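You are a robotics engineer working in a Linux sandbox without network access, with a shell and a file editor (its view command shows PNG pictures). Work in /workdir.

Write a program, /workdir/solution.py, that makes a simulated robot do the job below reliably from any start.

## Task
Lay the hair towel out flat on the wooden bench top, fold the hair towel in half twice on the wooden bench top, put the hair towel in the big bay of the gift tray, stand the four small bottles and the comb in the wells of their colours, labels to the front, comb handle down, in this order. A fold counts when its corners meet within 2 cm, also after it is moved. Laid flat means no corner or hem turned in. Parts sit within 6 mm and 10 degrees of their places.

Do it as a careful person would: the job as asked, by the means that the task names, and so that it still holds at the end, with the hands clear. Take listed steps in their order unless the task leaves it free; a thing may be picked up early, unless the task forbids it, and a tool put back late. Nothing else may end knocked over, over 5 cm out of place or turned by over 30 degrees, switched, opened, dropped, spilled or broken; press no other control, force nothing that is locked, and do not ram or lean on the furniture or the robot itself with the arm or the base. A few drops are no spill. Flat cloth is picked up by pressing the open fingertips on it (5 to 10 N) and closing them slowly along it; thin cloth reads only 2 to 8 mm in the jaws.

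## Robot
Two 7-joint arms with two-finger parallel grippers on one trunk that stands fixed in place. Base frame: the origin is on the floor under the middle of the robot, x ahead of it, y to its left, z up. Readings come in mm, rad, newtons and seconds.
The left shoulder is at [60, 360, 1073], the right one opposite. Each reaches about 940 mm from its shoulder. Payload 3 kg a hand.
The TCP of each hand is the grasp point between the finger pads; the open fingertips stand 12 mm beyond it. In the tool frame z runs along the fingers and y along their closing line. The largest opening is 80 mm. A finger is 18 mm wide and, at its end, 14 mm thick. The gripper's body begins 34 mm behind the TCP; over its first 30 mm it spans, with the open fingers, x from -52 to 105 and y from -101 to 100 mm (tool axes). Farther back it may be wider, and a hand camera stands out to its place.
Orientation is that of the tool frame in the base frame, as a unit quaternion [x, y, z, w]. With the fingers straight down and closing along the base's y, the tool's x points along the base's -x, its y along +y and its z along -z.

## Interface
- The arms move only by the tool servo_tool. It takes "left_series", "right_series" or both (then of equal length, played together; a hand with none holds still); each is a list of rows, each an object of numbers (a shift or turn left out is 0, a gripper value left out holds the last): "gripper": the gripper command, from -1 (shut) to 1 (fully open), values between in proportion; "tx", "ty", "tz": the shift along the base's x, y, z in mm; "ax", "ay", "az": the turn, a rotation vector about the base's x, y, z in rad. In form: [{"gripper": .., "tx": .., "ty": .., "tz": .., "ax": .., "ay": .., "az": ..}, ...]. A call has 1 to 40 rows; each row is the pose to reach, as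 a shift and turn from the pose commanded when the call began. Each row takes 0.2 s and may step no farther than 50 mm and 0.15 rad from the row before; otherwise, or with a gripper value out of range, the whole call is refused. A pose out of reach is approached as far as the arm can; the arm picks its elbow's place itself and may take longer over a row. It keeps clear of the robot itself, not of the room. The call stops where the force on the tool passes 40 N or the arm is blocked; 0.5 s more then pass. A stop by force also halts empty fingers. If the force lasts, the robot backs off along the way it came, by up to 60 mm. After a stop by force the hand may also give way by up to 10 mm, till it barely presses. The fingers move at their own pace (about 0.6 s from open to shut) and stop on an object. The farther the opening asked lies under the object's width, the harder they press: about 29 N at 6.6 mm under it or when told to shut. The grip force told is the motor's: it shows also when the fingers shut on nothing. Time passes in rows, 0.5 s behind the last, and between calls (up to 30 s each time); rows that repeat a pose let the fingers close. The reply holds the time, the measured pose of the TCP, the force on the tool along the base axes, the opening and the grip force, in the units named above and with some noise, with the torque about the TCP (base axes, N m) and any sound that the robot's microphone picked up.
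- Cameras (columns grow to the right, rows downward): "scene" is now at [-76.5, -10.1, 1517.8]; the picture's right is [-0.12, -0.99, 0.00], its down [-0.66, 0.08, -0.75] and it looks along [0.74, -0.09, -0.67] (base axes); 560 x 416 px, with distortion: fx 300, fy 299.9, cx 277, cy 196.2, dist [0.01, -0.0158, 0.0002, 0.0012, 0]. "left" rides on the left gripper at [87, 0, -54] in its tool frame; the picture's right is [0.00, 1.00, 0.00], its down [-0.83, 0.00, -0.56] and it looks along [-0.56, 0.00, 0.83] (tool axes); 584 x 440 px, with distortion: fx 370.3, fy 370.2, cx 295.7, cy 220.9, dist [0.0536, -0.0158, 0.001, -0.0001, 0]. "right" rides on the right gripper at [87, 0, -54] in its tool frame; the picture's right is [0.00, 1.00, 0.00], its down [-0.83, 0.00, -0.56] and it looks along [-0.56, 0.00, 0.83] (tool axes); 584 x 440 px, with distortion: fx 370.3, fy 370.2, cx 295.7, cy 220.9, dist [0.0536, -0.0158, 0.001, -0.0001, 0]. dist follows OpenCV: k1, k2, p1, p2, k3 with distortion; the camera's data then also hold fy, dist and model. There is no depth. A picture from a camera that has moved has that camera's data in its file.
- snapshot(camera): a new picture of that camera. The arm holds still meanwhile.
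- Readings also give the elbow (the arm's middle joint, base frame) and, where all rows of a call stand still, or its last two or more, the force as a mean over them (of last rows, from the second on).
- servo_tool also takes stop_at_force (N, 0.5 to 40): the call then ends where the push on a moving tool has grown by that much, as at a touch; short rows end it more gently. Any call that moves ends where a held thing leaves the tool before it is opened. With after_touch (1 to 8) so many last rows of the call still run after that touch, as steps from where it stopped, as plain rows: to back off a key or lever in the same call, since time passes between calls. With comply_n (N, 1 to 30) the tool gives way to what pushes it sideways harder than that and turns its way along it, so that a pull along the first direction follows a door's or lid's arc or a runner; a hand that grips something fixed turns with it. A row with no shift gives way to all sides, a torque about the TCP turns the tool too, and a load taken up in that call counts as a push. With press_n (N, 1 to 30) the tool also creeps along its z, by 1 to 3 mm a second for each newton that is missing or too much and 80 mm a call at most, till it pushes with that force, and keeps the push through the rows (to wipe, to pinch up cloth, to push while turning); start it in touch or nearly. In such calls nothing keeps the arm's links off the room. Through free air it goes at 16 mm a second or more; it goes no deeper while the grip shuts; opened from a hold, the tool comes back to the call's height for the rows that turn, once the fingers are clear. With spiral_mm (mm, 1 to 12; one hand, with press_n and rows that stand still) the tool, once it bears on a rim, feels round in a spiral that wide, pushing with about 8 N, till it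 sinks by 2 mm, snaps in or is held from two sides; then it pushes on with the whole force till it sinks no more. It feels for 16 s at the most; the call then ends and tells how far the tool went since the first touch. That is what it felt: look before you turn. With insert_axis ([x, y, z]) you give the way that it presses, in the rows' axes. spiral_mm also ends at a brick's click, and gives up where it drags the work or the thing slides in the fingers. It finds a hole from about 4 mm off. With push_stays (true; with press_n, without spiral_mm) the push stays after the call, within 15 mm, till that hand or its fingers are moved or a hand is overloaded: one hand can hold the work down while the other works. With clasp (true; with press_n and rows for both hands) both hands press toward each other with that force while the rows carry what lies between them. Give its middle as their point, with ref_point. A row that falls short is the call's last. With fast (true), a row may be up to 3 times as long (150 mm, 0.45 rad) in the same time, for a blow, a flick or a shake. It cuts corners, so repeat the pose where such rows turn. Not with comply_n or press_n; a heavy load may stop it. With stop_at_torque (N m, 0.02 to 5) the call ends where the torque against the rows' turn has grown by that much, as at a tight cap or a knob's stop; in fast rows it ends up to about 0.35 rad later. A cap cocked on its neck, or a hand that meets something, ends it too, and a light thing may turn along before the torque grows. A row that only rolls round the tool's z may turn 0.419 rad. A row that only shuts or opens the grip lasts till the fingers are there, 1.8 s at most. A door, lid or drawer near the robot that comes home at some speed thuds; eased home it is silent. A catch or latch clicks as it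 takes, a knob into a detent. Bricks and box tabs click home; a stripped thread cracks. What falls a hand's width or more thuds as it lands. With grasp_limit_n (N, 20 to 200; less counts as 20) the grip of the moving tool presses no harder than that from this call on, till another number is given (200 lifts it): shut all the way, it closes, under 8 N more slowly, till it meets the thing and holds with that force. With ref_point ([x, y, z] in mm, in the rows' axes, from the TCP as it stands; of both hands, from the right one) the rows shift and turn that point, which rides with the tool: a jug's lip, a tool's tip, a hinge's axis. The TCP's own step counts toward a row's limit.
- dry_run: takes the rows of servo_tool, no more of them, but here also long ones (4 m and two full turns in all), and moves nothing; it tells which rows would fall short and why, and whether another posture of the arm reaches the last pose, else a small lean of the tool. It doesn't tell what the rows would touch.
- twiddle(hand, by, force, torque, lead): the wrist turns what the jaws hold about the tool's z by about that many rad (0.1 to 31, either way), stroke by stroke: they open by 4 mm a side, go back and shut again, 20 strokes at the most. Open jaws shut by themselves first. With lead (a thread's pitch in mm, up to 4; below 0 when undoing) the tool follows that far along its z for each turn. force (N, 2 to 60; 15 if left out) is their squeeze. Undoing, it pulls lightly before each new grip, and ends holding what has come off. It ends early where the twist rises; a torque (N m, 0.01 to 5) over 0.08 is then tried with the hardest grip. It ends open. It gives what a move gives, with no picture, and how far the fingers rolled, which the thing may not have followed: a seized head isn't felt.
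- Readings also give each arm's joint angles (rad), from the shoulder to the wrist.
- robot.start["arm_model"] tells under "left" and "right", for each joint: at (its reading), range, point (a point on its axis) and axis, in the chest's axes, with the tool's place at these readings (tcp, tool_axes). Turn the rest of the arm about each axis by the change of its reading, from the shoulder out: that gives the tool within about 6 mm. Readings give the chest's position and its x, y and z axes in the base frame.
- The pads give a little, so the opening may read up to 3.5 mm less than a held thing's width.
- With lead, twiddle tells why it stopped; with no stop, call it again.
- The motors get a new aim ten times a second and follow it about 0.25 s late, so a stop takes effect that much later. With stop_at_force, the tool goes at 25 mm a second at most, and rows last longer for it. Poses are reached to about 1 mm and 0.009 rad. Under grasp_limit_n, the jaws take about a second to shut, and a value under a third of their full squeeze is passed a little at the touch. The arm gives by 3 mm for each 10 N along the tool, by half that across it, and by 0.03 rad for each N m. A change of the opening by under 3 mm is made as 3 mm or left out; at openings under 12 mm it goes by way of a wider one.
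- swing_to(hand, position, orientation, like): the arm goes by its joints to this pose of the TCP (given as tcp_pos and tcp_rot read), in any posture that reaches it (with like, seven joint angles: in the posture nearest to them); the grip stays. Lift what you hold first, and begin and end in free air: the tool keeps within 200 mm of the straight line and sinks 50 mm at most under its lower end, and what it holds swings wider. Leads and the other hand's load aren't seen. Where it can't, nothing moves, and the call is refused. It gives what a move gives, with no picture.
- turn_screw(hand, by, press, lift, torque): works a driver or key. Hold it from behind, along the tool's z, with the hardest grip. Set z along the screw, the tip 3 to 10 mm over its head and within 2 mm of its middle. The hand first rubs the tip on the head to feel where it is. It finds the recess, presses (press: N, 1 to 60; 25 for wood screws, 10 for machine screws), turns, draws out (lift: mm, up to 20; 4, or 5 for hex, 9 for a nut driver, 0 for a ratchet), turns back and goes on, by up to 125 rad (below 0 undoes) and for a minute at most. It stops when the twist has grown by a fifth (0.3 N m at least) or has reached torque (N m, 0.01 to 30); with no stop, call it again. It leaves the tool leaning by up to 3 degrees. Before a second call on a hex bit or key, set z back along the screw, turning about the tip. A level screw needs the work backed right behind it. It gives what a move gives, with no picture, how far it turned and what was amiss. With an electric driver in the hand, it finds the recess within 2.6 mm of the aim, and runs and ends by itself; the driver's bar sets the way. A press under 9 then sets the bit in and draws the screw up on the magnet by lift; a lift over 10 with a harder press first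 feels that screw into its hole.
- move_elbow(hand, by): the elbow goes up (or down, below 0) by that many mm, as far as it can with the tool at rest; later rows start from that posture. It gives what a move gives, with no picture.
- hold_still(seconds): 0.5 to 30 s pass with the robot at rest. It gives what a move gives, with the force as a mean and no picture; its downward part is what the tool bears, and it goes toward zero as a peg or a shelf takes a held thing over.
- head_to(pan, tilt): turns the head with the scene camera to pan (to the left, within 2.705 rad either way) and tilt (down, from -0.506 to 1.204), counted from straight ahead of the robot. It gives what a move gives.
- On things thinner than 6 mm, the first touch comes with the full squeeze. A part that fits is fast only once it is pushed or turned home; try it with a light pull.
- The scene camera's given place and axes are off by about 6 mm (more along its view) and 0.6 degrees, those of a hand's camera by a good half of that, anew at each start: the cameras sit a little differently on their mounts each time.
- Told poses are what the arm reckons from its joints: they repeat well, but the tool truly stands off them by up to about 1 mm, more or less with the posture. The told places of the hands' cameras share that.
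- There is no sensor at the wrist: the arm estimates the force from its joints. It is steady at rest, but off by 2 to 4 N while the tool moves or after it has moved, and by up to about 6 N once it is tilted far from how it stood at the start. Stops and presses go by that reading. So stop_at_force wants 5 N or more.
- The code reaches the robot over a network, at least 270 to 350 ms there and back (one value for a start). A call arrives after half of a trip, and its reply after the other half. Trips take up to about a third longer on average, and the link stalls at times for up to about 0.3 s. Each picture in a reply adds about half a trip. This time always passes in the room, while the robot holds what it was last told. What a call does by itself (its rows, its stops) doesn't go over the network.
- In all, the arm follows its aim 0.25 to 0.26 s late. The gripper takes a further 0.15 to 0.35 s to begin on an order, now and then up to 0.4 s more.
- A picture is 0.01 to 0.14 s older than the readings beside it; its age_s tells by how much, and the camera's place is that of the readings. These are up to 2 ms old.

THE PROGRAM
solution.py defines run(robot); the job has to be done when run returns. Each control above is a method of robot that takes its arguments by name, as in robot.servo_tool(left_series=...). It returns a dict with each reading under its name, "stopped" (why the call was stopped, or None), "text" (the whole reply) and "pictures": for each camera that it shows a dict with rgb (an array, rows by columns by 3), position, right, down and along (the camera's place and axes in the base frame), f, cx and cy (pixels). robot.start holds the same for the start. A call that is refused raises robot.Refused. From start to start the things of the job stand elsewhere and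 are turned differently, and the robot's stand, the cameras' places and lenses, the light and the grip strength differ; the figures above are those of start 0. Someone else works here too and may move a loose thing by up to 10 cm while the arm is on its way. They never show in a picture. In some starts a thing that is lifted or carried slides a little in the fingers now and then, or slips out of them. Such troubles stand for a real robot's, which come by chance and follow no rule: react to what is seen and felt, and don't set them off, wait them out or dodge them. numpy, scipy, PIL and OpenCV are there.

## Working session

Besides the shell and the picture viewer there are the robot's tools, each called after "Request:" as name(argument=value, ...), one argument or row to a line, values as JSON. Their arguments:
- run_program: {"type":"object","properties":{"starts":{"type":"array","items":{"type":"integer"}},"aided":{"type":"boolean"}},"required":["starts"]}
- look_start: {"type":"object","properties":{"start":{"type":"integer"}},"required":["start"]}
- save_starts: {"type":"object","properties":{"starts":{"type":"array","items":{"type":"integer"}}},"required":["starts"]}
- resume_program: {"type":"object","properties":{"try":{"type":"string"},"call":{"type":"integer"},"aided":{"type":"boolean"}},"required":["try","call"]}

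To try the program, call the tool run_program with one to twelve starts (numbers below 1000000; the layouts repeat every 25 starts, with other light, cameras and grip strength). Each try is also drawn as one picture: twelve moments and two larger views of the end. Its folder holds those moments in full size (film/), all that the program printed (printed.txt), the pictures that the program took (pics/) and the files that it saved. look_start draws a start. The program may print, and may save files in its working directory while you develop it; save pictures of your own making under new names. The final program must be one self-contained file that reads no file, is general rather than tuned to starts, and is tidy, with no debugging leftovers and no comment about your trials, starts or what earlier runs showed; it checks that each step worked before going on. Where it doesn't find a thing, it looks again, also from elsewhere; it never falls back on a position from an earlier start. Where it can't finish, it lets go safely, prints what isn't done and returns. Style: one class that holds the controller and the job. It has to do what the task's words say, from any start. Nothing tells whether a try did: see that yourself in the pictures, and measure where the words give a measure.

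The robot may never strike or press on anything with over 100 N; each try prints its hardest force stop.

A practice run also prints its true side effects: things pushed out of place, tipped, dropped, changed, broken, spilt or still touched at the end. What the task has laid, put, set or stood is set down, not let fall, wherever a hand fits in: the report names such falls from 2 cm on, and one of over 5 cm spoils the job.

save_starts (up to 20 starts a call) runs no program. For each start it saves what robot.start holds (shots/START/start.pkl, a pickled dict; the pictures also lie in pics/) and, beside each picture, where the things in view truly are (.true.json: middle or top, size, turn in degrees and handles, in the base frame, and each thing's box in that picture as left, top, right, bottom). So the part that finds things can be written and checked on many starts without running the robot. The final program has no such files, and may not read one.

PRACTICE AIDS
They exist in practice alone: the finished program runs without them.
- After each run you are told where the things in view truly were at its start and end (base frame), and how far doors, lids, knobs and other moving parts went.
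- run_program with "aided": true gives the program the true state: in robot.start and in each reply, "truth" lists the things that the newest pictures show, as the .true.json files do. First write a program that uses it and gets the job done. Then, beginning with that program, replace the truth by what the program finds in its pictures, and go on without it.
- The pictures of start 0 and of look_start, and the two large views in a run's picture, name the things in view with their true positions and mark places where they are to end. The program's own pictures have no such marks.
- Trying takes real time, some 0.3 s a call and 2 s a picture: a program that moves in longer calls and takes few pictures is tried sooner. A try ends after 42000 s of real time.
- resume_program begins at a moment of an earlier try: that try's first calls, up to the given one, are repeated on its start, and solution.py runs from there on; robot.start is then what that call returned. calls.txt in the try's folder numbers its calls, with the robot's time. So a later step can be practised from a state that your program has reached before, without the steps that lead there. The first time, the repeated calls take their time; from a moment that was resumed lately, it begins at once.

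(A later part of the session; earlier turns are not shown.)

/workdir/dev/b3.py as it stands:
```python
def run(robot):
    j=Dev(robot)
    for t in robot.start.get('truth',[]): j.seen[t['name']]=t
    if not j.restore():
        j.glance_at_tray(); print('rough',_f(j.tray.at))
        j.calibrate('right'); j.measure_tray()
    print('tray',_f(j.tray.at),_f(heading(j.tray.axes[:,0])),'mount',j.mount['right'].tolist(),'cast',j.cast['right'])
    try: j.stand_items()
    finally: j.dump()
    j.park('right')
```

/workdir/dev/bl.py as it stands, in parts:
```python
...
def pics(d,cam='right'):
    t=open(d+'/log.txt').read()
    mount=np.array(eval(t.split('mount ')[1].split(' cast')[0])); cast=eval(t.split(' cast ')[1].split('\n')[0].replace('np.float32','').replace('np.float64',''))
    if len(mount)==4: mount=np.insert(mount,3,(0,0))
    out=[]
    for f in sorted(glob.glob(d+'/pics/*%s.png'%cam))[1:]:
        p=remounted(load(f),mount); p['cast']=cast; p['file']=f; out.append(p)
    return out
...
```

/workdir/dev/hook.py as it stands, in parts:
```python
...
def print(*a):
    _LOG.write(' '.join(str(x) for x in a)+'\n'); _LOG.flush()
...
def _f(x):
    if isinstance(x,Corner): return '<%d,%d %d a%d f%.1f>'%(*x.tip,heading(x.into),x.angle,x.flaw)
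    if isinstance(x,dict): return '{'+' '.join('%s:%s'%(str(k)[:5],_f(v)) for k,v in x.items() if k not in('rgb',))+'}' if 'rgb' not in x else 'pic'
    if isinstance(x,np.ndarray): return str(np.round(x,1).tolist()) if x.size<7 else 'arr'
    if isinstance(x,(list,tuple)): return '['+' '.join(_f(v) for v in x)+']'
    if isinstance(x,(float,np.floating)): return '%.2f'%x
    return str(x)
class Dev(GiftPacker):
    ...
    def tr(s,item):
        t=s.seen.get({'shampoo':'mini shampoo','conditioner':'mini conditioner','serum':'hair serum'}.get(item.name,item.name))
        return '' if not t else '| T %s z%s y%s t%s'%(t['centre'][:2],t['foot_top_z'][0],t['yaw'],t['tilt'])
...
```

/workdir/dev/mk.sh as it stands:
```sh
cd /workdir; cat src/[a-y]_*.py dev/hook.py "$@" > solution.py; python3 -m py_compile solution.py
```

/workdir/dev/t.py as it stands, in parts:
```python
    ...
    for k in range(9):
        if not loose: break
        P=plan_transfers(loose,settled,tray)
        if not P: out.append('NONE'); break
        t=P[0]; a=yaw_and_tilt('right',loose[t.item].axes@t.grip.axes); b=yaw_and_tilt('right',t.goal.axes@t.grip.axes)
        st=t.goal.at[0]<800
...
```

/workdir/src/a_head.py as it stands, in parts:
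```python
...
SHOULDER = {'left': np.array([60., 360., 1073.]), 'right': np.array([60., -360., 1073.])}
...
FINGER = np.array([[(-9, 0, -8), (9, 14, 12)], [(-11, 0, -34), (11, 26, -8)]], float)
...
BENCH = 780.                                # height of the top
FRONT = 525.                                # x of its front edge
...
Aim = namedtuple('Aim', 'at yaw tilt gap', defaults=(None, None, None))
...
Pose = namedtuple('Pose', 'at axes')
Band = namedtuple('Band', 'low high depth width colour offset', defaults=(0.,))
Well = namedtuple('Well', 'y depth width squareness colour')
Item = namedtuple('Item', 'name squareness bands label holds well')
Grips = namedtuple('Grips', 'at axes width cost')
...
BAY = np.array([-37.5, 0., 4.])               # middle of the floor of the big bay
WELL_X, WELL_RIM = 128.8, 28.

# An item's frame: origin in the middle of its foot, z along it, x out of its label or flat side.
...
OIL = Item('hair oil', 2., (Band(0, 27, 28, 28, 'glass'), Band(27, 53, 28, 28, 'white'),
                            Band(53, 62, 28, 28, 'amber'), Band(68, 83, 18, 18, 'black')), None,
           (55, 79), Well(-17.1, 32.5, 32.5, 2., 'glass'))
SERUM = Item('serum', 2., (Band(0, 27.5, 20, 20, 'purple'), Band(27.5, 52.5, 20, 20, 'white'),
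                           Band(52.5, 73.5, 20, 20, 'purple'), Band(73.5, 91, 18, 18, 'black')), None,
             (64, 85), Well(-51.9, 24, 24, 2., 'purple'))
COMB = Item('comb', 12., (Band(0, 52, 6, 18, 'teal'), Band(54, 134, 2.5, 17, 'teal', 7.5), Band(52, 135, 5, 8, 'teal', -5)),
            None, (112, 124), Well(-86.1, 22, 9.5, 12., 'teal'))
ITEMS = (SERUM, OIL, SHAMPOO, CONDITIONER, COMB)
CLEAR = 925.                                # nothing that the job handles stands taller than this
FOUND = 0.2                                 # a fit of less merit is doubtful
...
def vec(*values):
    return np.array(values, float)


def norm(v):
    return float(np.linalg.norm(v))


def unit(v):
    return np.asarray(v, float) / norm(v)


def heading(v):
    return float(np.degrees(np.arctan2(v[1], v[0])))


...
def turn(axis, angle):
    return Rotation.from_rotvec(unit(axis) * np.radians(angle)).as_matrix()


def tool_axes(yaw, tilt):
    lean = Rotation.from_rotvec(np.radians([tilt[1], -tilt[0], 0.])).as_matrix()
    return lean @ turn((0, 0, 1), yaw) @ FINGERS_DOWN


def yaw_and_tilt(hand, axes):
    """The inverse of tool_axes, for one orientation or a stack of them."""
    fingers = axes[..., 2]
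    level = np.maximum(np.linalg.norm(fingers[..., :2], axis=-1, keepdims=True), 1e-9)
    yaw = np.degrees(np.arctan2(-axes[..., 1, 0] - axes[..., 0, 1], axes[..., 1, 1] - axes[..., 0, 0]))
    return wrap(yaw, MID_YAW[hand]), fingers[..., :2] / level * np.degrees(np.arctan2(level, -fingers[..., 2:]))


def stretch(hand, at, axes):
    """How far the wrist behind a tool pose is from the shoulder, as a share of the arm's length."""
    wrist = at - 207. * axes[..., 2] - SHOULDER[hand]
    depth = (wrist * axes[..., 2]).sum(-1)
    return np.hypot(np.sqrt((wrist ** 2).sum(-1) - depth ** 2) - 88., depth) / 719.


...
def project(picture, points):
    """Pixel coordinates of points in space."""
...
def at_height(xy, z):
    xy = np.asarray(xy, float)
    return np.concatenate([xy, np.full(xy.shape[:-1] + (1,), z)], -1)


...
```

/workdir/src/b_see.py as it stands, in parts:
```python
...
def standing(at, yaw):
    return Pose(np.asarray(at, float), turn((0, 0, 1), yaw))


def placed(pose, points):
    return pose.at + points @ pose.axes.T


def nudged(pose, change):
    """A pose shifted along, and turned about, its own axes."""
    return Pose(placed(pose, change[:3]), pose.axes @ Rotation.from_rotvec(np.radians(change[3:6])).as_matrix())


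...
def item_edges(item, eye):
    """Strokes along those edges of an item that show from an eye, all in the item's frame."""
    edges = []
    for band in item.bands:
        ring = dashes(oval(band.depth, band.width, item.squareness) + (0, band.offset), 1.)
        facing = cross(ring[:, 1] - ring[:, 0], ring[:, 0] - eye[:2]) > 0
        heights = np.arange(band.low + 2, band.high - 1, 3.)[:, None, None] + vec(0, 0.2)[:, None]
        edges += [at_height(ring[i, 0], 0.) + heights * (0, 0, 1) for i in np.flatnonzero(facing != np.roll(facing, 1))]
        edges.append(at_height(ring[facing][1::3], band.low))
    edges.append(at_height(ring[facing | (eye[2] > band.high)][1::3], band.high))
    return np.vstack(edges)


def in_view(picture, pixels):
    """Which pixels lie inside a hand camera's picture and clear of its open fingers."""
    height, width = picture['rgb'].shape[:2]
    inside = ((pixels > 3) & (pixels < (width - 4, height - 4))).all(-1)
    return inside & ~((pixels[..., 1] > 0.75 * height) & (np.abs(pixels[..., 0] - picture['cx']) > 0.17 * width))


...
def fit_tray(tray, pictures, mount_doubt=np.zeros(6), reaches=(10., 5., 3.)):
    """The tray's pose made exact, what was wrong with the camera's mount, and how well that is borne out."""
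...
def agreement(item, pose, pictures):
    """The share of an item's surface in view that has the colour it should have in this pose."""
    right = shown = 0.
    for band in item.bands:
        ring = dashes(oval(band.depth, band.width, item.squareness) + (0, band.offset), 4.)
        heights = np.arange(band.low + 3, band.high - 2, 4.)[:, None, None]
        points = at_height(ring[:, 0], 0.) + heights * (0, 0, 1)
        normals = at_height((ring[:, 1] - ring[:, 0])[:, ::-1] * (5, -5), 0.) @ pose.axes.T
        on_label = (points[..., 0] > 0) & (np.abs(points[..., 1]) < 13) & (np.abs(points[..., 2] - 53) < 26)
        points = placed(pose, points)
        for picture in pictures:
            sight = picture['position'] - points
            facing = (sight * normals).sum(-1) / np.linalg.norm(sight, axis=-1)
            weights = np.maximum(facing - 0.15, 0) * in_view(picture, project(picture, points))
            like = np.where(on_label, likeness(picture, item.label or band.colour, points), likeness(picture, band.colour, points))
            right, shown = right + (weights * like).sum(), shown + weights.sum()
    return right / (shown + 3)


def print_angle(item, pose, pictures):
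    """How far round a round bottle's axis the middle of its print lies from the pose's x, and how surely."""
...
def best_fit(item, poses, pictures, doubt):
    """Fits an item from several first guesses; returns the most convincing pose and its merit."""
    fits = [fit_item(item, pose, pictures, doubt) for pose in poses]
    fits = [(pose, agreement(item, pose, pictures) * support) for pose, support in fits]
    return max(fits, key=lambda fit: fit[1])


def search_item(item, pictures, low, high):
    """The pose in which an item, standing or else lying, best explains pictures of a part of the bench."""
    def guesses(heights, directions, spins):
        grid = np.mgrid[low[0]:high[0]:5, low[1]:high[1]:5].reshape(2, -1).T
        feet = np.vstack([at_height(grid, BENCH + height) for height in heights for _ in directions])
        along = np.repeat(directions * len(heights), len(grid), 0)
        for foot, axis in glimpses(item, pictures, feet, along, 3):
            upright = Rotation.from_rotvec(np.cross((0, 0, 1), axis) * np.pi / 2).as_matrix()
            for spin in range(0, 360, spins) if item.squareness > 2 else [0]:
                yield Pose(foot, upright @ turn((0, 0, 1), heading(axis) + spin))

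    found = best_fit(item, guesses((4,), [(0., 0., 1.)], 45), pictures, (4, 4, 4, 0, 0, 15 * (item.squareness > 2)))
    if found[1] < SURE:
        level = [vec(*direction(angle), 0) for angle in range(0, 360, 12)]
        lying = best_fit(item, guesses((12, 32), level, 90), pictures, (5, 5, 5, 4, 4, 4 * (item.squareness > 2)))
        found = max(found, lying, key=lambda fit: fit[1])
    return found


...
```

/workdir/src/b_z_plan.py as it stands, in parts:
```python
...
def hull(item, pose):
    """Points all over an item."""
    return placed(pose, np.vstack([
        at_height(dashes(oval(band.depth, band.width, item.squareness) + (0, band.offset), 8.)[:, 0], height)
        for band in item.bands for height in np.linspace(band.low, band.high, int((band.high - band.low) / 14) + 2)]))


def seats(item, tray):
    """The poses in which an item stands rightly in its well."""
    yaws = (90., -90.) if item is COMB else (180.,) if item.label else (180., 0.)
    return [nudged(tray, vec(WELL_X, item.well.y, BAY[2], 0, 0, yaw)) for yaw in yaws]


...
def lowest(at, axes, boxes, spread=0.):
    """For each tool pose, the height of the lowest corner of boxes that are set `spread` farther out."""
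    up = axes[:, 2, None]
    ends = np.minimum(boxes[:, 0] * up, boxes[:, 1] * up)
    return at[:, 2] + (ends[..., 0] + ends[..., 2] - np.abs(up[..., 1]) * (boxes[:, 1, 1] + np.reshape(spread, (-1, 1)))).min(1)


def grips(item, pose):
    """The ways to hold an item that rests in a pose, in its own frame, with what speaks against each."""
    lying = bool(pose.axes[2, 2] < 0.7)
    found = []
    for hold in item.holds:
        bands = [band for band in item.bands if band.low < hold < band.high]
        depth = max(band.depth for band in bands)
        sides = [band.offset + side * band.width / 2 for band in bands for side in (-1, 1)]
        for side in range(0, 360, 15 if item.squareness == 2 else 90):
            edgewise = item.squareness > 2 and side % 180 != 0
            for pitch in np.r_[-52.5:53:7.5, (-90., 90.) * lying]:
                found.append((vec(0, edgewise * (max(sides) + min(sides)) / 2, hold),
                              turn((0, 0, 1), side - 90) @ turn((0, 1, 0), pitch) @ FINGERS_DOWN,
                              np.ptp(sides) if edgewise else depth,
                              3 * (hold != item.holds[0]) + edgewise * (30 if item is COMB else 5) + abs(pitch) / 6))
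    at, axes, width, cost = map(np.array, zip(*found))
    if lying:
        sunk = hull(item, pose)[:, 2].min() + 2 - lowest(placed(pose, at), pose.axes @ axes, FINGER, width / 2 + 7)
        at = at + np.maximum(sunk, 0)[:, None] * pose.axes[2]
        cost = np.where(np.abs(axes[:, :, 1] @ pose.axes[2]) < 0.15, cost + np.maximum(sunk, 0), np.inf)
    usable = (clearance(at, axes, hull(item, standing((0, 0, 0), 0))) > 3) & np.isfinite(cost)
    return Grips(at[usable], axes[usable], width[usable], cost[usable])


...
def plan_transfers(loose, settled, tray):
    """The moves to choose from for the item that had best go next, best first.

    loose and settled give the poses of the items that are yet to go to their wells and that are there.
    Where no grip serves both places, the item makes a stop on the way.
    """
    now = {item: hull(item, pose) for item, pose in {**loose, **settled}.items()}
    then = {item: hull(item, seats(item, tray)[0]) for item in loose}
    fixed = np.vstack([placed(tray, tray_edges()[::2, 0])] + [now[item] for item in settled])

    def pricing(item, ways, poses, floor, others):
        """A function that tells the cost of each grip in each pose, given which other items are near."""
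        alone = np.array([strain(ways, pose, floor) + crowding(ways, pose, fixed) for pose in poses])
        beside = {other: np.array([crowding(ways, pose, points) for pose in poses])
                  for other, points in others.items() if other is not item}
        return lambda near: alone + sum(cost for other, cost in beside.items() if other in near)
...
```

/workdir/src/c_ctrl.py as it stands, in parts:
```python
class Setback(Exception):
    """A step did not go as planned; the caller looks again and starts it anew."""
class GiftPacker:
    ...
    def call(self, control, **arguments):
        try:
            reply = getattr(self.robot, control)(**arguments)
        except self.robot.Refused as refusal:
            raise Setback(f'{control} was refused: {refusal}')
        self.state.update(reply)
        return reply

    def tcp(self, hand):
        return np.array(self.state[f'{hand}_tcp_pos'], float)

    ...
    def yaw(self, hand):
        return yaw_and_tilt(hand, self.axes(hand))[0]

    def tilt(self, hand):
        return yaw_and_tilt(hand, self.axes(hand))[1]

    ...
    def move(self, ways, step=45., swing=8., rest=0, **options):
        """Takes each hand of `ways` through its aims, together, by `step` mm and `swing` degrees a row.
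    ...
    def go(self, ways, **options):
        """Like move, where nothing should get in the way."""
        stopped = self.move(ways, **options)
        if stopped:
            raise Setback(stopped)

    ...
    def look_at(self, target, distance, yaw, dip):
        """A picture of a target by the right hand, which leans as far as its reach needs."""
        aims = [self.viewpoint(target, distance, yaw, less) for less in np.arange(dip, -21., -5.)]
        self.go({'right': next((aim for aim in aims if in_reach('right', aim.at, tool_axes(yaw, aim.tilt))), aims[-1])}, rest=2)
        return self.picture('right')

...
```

View /tmp/m.png

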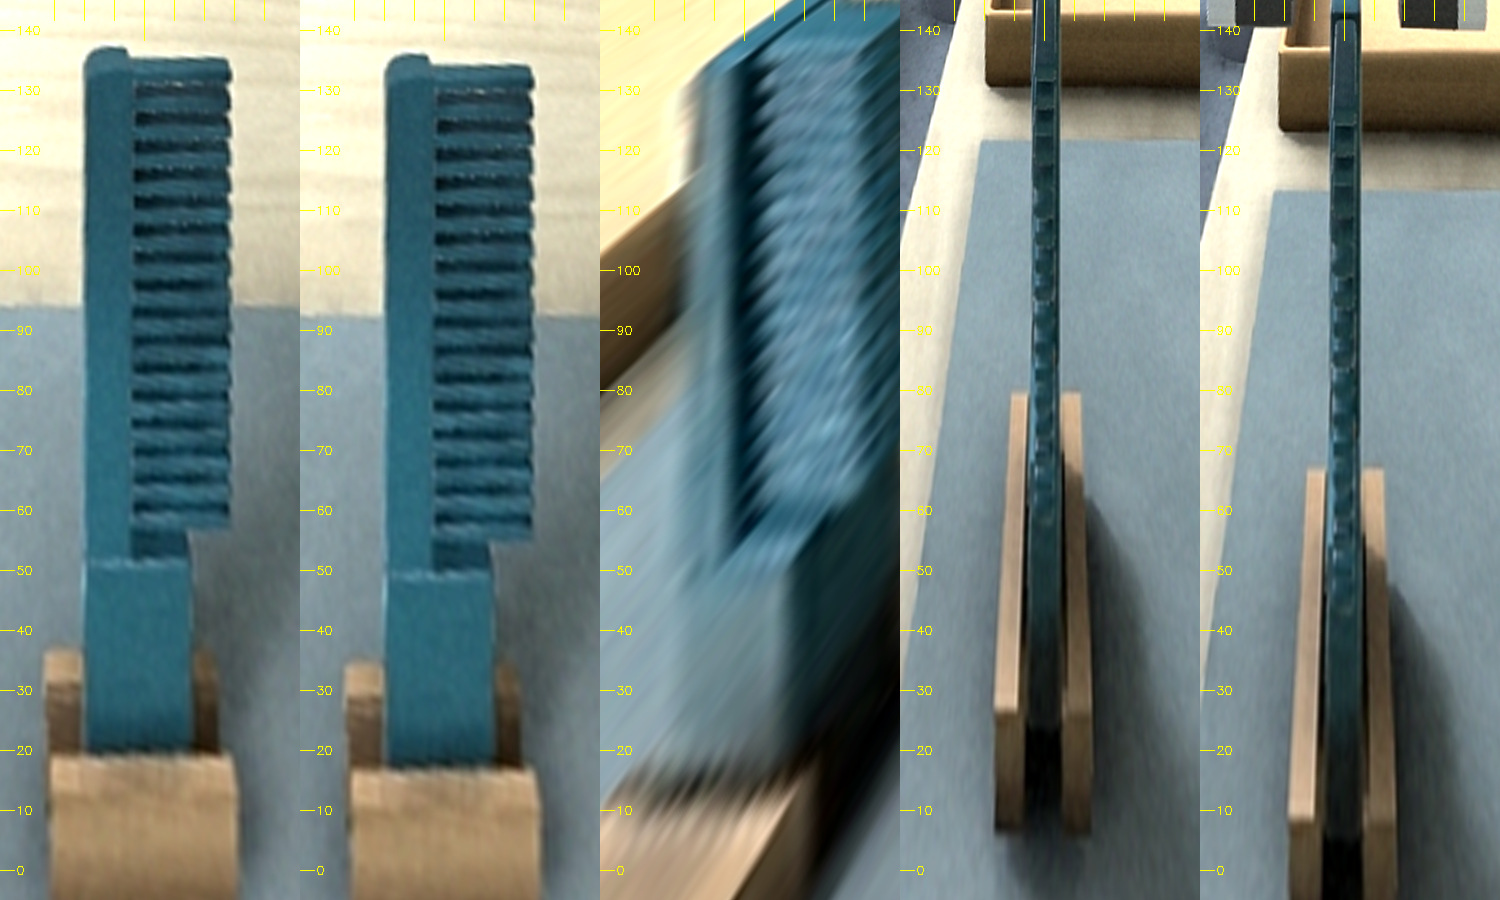

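```bash
cd /workdir && python3 - <<'E'
s=open('src/a_head.py').read()
s=s.replace("Item = namedtuple('Item', 'name squareness bands label holds well')","Item = namedtuple('Item', 'name squareness bands label holds well shown', defaults=((-1, 999),))")
s=s.replace("""(Band(0, 52, 6, 18, 'teal'), Band(54, 134, 2.5, 17, 'teal', 7.5), Band(52, 135, 5, 8, 'teal', -5))""","""(Band(0, 51, 6, 18, 'teal'), Band(55, 133, 3.2, 16.6, 'teal', 7.3), Band(51, 135, 6, 8, 'teal', -5))""")
s=s.replace("WELL_X, WELL_RIM = 128.8, 28.","WELL_X, WELL_RIM = 128.8, 28.\nBOARD = 8.                                  # thickness of the board on which the comb is kept")
open('src/a_head.py','w').write(s)

s=open('src/b_see.py').read()
s=s.replace("""        edges.append(at_height(ring[facing][1::3], band.low))
    edges.append(at_height(ring[facing | (eye[2] > band.high)][1::3], band.high))
    return np.vstack(edges)
""","""        edges.append(at_height(ring[facing][1::3], band.low))
        if band.high > item.bands[-1].high - 3:
            edges.append(at_height(ring[facing | (eye[2] > band.high)][1::3], band.high))
    edges = np.vstack(edges)
    return edges[(edges[:, 0, 2] > item.shown[0]) & (edges[:, 0, 2] < item.shown[1])]


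def sunk(item):
    \"\"\"An item as it shows in a well or a holder.\"\"\"
    return item._replace(shown=(26, 999))
""")
s=s.replace("""        points = placed(pose, points)
        for picture in pictures:
            sight = picture['position'] - points
            facing = (sight * normals).sum(-1) / np.linalg.norm(sight, axis=-1)
            weights = np.maximum(facing - 0.15, 0) * in_view(picture, project(picture, points))
""","""        bare = (points[..., 2] > item.shown[0]) & (points[..., 2] < item.shown[1])
        points = placed(pose, points)
        for picture in pictures:
            sight = picture['position'] - points
            facing = (sight * normals).sum(-1) / np.linalg.norm(sight, axis=-1)
            weights = np.maximum(facing - 0.15, 0) * bare * in_view(picture, project(picture, points))
""")
s=s.replace("""    found = best_fit(item, guesses((4,), [(0., 0., 1.)], 45), pictures, (4, 4, 4, 0, 0, 15 * (item.squareness > 2)))
""","""    if item is COMB:
        found = best_fit(sunk(item), guesses((BOARD,), [(0., 0., 1.)], 45), pictures, (4, 4, 0, 0, 0, 15))
    else:
        found = best_fit(item, guesses((BOARD / 2,), [(0., 0., 1.)], 45), pictures, (4, 4, 4, 0, 0, 15 * (item.squareness > 2)))
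""")
s=s.replace("guesses((12, 32), level, 90)","guesses(heights, level, 90)").replace("def search_item(item, pictures, low, high):","def search_item(item, pictures, low, high, levels=(10, 28)):").replace("guesses(heights, level, 90)","guesses(levels, level, 90)")
open('src/b_see.py','w').write(s)

s=open('src/b_z_plan.py').read()
s=s.replace("""        depth = max(band.depth for band in bands)
""","""        thickest = max(bands, key=lambda band: band.depth)
""").replace("vec(0, edgewise * (max(sides) + min(sides)) / 2, hold)","vec(0, (max(sides) + min(sides)) / 2 if edgewise else thickest.offset, hold)").replace("if edgewise else depth,","if edgewise else thickest.depth,")
s=s.replace("sunk =","buried =").replace("np.maximum(sunk, 0)","np.maximum(buried, 0)")
open('src/b_z_plan.py','w').write(s)
E
cat > src/g_items.py <<'E'

    # ------------------------------------------------------------ finding the bottles and the comb

    def in_well(self, pose):
        offset = (pose.at - self.tray.at) @ self.tray.axes
        return pose.axes[2, 2] > 0.7 and abs(offset[0] - WELL_X) < 12 and abs(offset[1]) < 100 and offset[2] < 18

    def as_shown(self, item, pose):
        return sunk(item) if self.in_well(pose) or (item is COMB and pose.axes[2, 2] > 0.7) else item

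    def overlook(self, y):
        """Two pictures of the part of the bench that lies y to the left of the tray, and its bounds."""
        middle = vec(650., self.tray.at[1] + y, BENCH + 30)
        pictures = [self.look_at(middle, 480., 0., 15.), self.look_at(middle, 430., 70., 0.)]
        return pictures, (FRONT - 10, middle[1] - 230), (900, middle[1] + 165)

    def find_items(self, items, known):
        """The poses of the items that can be found; known ones are kept where they are borne out."""
        pictures, low, high = self.overlook(-270.)
        poses = {}
        for item in items:
            if item in known:
                pose, merit = best_fit(self.as_shown(item, known[item]), [known[item]], pictures, (1, 1, 0, 0, 0, 0))
                if merit > FOUND and norm(pose.at - known[item].at) < 4:
                    poses[item] = known[item]
                    continue
                print('  not kept', item.name, _f(pose.at - known[item].at), _f(merit))
            pose, merit = search_item(item, pictures, low, high)
            print('  search', item.name, _f(pose.at), _f(pose.axes[:, 2]), _f(heading(pose.axes[:, 0])), _f(merit))
            pose = pose if merit > FOUND else self.hunt(item)
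            if pose is not None:
                poses[item] = pose
        return poses

    def hunt(self, item):
        """Looks all over the bench and the tray for an item that is not where it was thought to be."""
        for y in (-270., 60., 390., -560.):
            pictures, low, high = self.overlook(y)
            fits = [search_item(item, pictures, low, high, (10, 28, 46))]
            fits.append(best_fit(sunk(item), seats(item, self.tray), pictures, (2, 2, 0, 2, 2, 0)))
            for pose, merit in sorted(fits, key=lambda fit: -fit[1]):
                print('  hunt', item.name, _f(pose.at), _f(pose.axes[:, 2]), _f(merit))
                if merit > FOUND / 2 and (pose := self.inspect(item, pose)):
                    return pose
        return None

    def inspect(self, item, pose):
        """An item's pose from two close views, a round bottle's x out of its print; None if it is not there."""
        in_well, shown = self.in_well(pose), self.as_shown(item, pose)
        target = placed(pose, vec(0, 0, 50))
        target[2] = max(target[2], BENCH + 60)
        yaws = sorted((-20., 50.) if in_well else (-10., 75.), key=lambda yaw: abs(yaw - self.yaw('right')))
        pictures = [self.look_at(target, 260., yaw, -5.) for yaw in yaws]
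        upright, flat = pose.axes[2, 2] > 0.7, item.squareness > 2
        spins = range(0, 360, 30 if upright else 90) if flat else [0]
        lean = 3. if shown is not item or not upright else 0.
        doubt = vec(4, 4, 4 * (item is not COMB or not upright), lean, lean, (10 if upright else 4) * flat)
        pose, merit = best_fit(shown, [nudged(pose, vec(0, 0, 0, 0, 0, spin)) for spin in spins], pictures, doubt)
        floor = min(BENCH + vec(*([BAY[2]] if in_well else [0, BOARD])), key=lambda z: abs(z - pose.at[2]))
        print('  free', _f(pose.at), _f(merit))
        if upright and abs(floor - pose.at[2]) < 4.5:
            pose, merit = best_fit(shown, [Pose(vec(*pose.at[:2], floor), pose.axes)], pictures, doubt * (1, 1, 0, 1, 1, 1))
        sure = 0.
        if not flat:
            angle, sure = print_angle(item, pose, pictures)
            if not in_well or (sure > 5 and abs(angle) > 20):
                pose = nudged(pose, vec(0, 0, 0, 0, 0, angle))
        print('  inspect', item.name, _f(pose.at), _f(pose.axes[:, 2] * 57.3), _f(heading(pose.axes[:, 0])), _f(merit), _f(sure), _f(0 if flat else angle), self.tr(item))
        return pose if merit > FOUND else None

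    # ------------------------------------------------------------ moving them

    @staticmethod
    def holding(pose, grip, rise=0., gap=None):
        """The right hand's aim for a grip on an item in a pose."""
        return Aim(placed(pose, grip.at) + (0, 0, rise), *yaw_and_tilt('right', pose.axes @ grip.axes), gap)

    def held_pose(self, grip):
        axes = self.axes('right') @ grip.axes.T
        return Pose(self.tcp('right') - axes @ grip.at, axes)

    def grip_on(self, pose):
        return Pose((self.tcp('right') - pose.at) @ pose.axes, pose.axes.T @ self.axes('right'))

    @staticmethod
    def way_down(aim, height):
        """Aims that lead from a height down to an aim: straight down where the reach allows, else from the front."""
        axes = tool_axes(aim.yaw, aim.tilt)
        inward = vec(*unit((SHOULDER['right'] - aim.at)[:2]), 0)
        way = [aim]
        for z in np.linspace(aim.at[2], max(height, aim.at[2]), 5)[1:]:
            above = [vec(*aim.at[:2], z) + back * inward for back in range(0, 150, 5)]
            way.insert(0, aim._replace(at=next((at for at in above if stretch('right', at, axes) < 0.985), above[-1])))
        return way

    def rise(self, height):
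        """Lifts the right hand to a height, as straight up as its reach allows."""
        here = Aim(self.tcp('right'), self.yaw('right'), self.tilt('right'))
        if height > here.at[2] + 5:
            self.go({'right': self.way_down(here, height)[-2::-1]}, step=30.)

    def pick_up(self, transfer, pose):
        """Grips an item as planned; returns the grip that the hand truly has on it."""
        item, grip, gap = transfer.item, transfer.grip, transfer.width + 14
        aim = self.holding(pose, grip)
        tips = lowest(aim.at[None], tool_axes(aim.yaw, aim.tilt)[None], FINGER, gap / 2)[0]
        self.go({'right': self.way_down(self.holding(pose, grip, hull(item, pose)[:, 2].max() + 10 - tips, gap), CLEAR + 50)}, rest=1)
        seen, merit = best_fit(self.as_shown(item, pose), [pose], [self.picture('right')], (0.5, 0.5, 0, 0, 0, 0))
        print('  hover', item.name, _f(seen.at - pose.at), _f(merit), self.tr(item))
        if merit < FOUND:
            raise Setback(f'the {item.name} is not where it was')
        stopped = self.move({'right': aim}, step=20., rest=2, stop_at_force=10.)
        if norm(self.tcp('right') - aim.at) > 7:
            raise Setback(stopped or f'the hand does not get to the {item.name}')
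        reached = self.grip_on(pose)
        self.call('servo_tool', right_series=[{'gripper': -1.}] * 2, grasp_limit_n=40. if item is COMB else 25.)
        print('  shut', _f(self.gap('right')), _f(transfer.width), _f(self.state['right_grip_force']), _f(reached.at - grip.at))
        if not -4.5 < self.gap('right') - transfer.width < 3:
            self.release(transfer.width)
            raise Setback(f'the fingers missed the {item.name}')
        # The pads bring the item to the middle between them, and square to them.
        closing = grip.axes[:, 1]
        twist = Rotation.from_matrix(reached.axes @ grip.axes.T).as_rotvec() @ closing
        return Pose(reached.at + closing * (closing @ (grip.at - reached.at)), turn(closing, np.degrees(twist)) @ grip.axes)

    def release(self, width):
        self.call('servo_tool', right_series=[{'gripper': (max(width, self.gap('right')) + 13) / 40. - 1}] * 3)

    def check_grip(self, item, grip, picture):
        """The grip as a picture of the held item shows it, for it may have slid."""
        pose = self.held_pose(grip)
        shown = item._replace(shown=(-1, 45)) if item is COMB else item
        seen, merit = best_fit(shown, [pose], [picture], (1, 1, 0, 0.3, 0.3, 0))
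        print('  held', item.name, _f(seen.at - pose.at), _f((seen.axes[:, 2] - pose.axes[:, 2]) * 57.3), _f(merit), _f(pose.at), self.tr(item))
        return self.grip_on(seen)

    def set_down(self, item, grip, goal):
        """Lowers the held item into a pose, from over the rim of a well, and lets it go there."""
        for _ in range(3):
            self.go({'right': self.holding(goal, grip, 36.)}, rest=2)
            picture = self.picture('right')
            grip = self.check_grip(item, grip, picture)
            if self.in_well(goal):
                tray, _, support = fit_tray(self.tray, [picture], reaches=(8., 4.))
                seat = min(seats(item, tray), key=lambda seat: norm(seat.axes - goal.axes))
                print('  tray', _f(seat.at - goal.at), _f(support), _f(seat.at))
                goal, self.tray = seat, tray
            self.go({'right': self.holding(goal, grip, 30.)}, rest=1)
            stopped = self.move({'right': self.holding(goal, grip)}, step=2.5, stop_at_force=6.)
            print('  down', (stopped or '')[:20], _f(self.held_pose(grip).at - goal.at), _f(self.state['right_ft_force']))
            if self.held_pose(grip).at[2] < goal.at[2] + 8:
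                return self.release(0.)
        raise Setback(f'the {item.name} does not go in')

    def transfer(self, transfer, pose, others):
        """Takes an item from where it is to the goal; if that fails, it is put back."""
        item = transfer.item
        grip = self.pick_up(transfer, pose)
        height = max([BENCH + 60] + [hull(*other)[:, 2].max() for other in others]) + 15 + grip.at[2]
        try:
            self.rise(height)
            self.go({'right': self.way_down(self.holding(transfer.goal, grip, 36.), height)}, step=35.)
            self.set_down(item, grip, transfer.goal)
        except Setback:
            if self.gap('right') > transfer.width - 4.5:
                self.rise(height)
                self.go({'right': self.way_down(self.holding(pose, grip, 36.), height)}, step=35.)
                self.set_down(item, grip, pose)
            raise

    def seated(self, item, pose):
        return any(norm(placed(pose, vec(0, 0, 50)) - placed(seat, vec(0, 0, 50))) < 5.5
                   and np.degrees(Rotation.from_matrix(seat.axes.T @ pose.axes).magnitude()) < 8
                   for seat in seats(item, self.tray))

    def next_transfer(self, loose, settled):
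        """The best move, for an item that has just been looked at closely."""
        inspected = set()
        while choice := plan_transfers(loose, settled, self.tray):
            item = choice[0].item
            if item in inspected:
                return choice[0]
            inspected.add(item)
            loose[item] = self.inspect(item, loose[item]) or self.hunt(item)
            if loose[item] is None:
                del loose[item]
            elif self.seated(item, loose[item]):
                settled[item] = loose.pop(item)
        return None

    def stand_items(self):
        """Stands every item in its well."""
        loose, settled = {}, {}
        for _ in range(10):
            if len(settled) == len(ITEMS):
                return
            try:
                loose = self.find_items([item for item in ITEMS if item not in settled], loose)
                transfer = self.next_transfer(loose, settled)
                if transfer is None:
                    continue
                item = transfer.item
                print('PLAN', item.name, _f(transfer.cost), _f(transfer.width), _f(transfer.grip.at), _f(self.holding(loose[item], transfer.grip)), _f(self.holding(transfer.goal, transfer.grip)))
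                self.transfer(transfer, loose[item], [other for other in {**loose, **settled}.items() if other[0] is not item])
                self.rise(CLEAR + 50)
                loose[item] = self.inspect(item, transfer.goal) or transfer.goal
                if loose[item] is not transfer.goal and self.seated(item, loose[item]):
                    settled[item] = loose.pop(item)
            except Setback as setback:
                print(f'Standing the things in their wells: {setback}.')
                self.rise(CLEAR + 50)
E
python3 - <<'E'
s=open('/workdir/src/b_z_plan.py').read()
s=s.replace("""    now = {item: hull(item, pose) for item, pose in {**loose, **settled}.items()}
""","""    if not loose:
        return []
    now = {item: hull(item, pose) for item, pose in {**loose, **settled}.items()}
""")
open('/workdir/src/b_z_plan.py','w').write(s)
E
sh dev/mk.sh dev/b3.py
cat > /tmp/a.py <<'E'
exec(open('dev/bl.py').read())
P={int(p['file'].split('/')[-1][:3]):p for p in pics('runs/034_start0')}
for spin in (0,):
    for z in (788,):
        pose,m=best_fit(sunk(COMB),[standing((567,-554,z),s) for s in range(0,360,30)],[P[157],P[160]],(4,4,0,3,3,10)); print(pose.at,pose.axes[:,2]*57,heading(pose.axes[:,0]),m)
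        pose,m=best_fit(sunk(COMB),[standing((567,-554,z),s) for s in range(0,360,30)],[P[157],P[160]],(4,4,4,0,0,10)); print(pose.at,pose.axes[:,2]*57,heading(pose.axes[:,0]),m)
seen,m=best_fit(sunk(COMB),[pose],[P[162]],(.5,.5,0,0,0,0)); print(seen.at-pose.at,m)
for it,ks,at in((OIL,(47,50),(832.9,-359.4,784)),(SERUM,(139,141),(833,-393,784))):
    pose,m=best_fit(sunk(it),[standing(at,180)],[P[k] for k in ks],(4,4,0,3,3,0)); print(pose.at,pose.axes[:,2]*57,m,print_angle(it,pose,[P[k] for k in ks]))
E
python3 /tmp/a.py
```

```text
[ 568.2 -556.1  788. ] [-0.3  0.  57. ] 178.64862862324526 0.6603207740616055
[ 567.6 -556.   788.5] [ 0.  0. 57.] 178.46508352156889 0.6753503060229732
[-0. -1.  0.] 0.5390674459105125
[ 833.9 -358.   784. ] [-1.2 -0.8 57. ] 0.41165313593704406 (np.float64(4.0), np.float64(8.512336464853924))
[ 833.3 -390.3  784. ] [-0.9 -0.3 57. ] 0.6314829532799537 (np.float64(-3.0), np.float64(6.3185669541882845))
```

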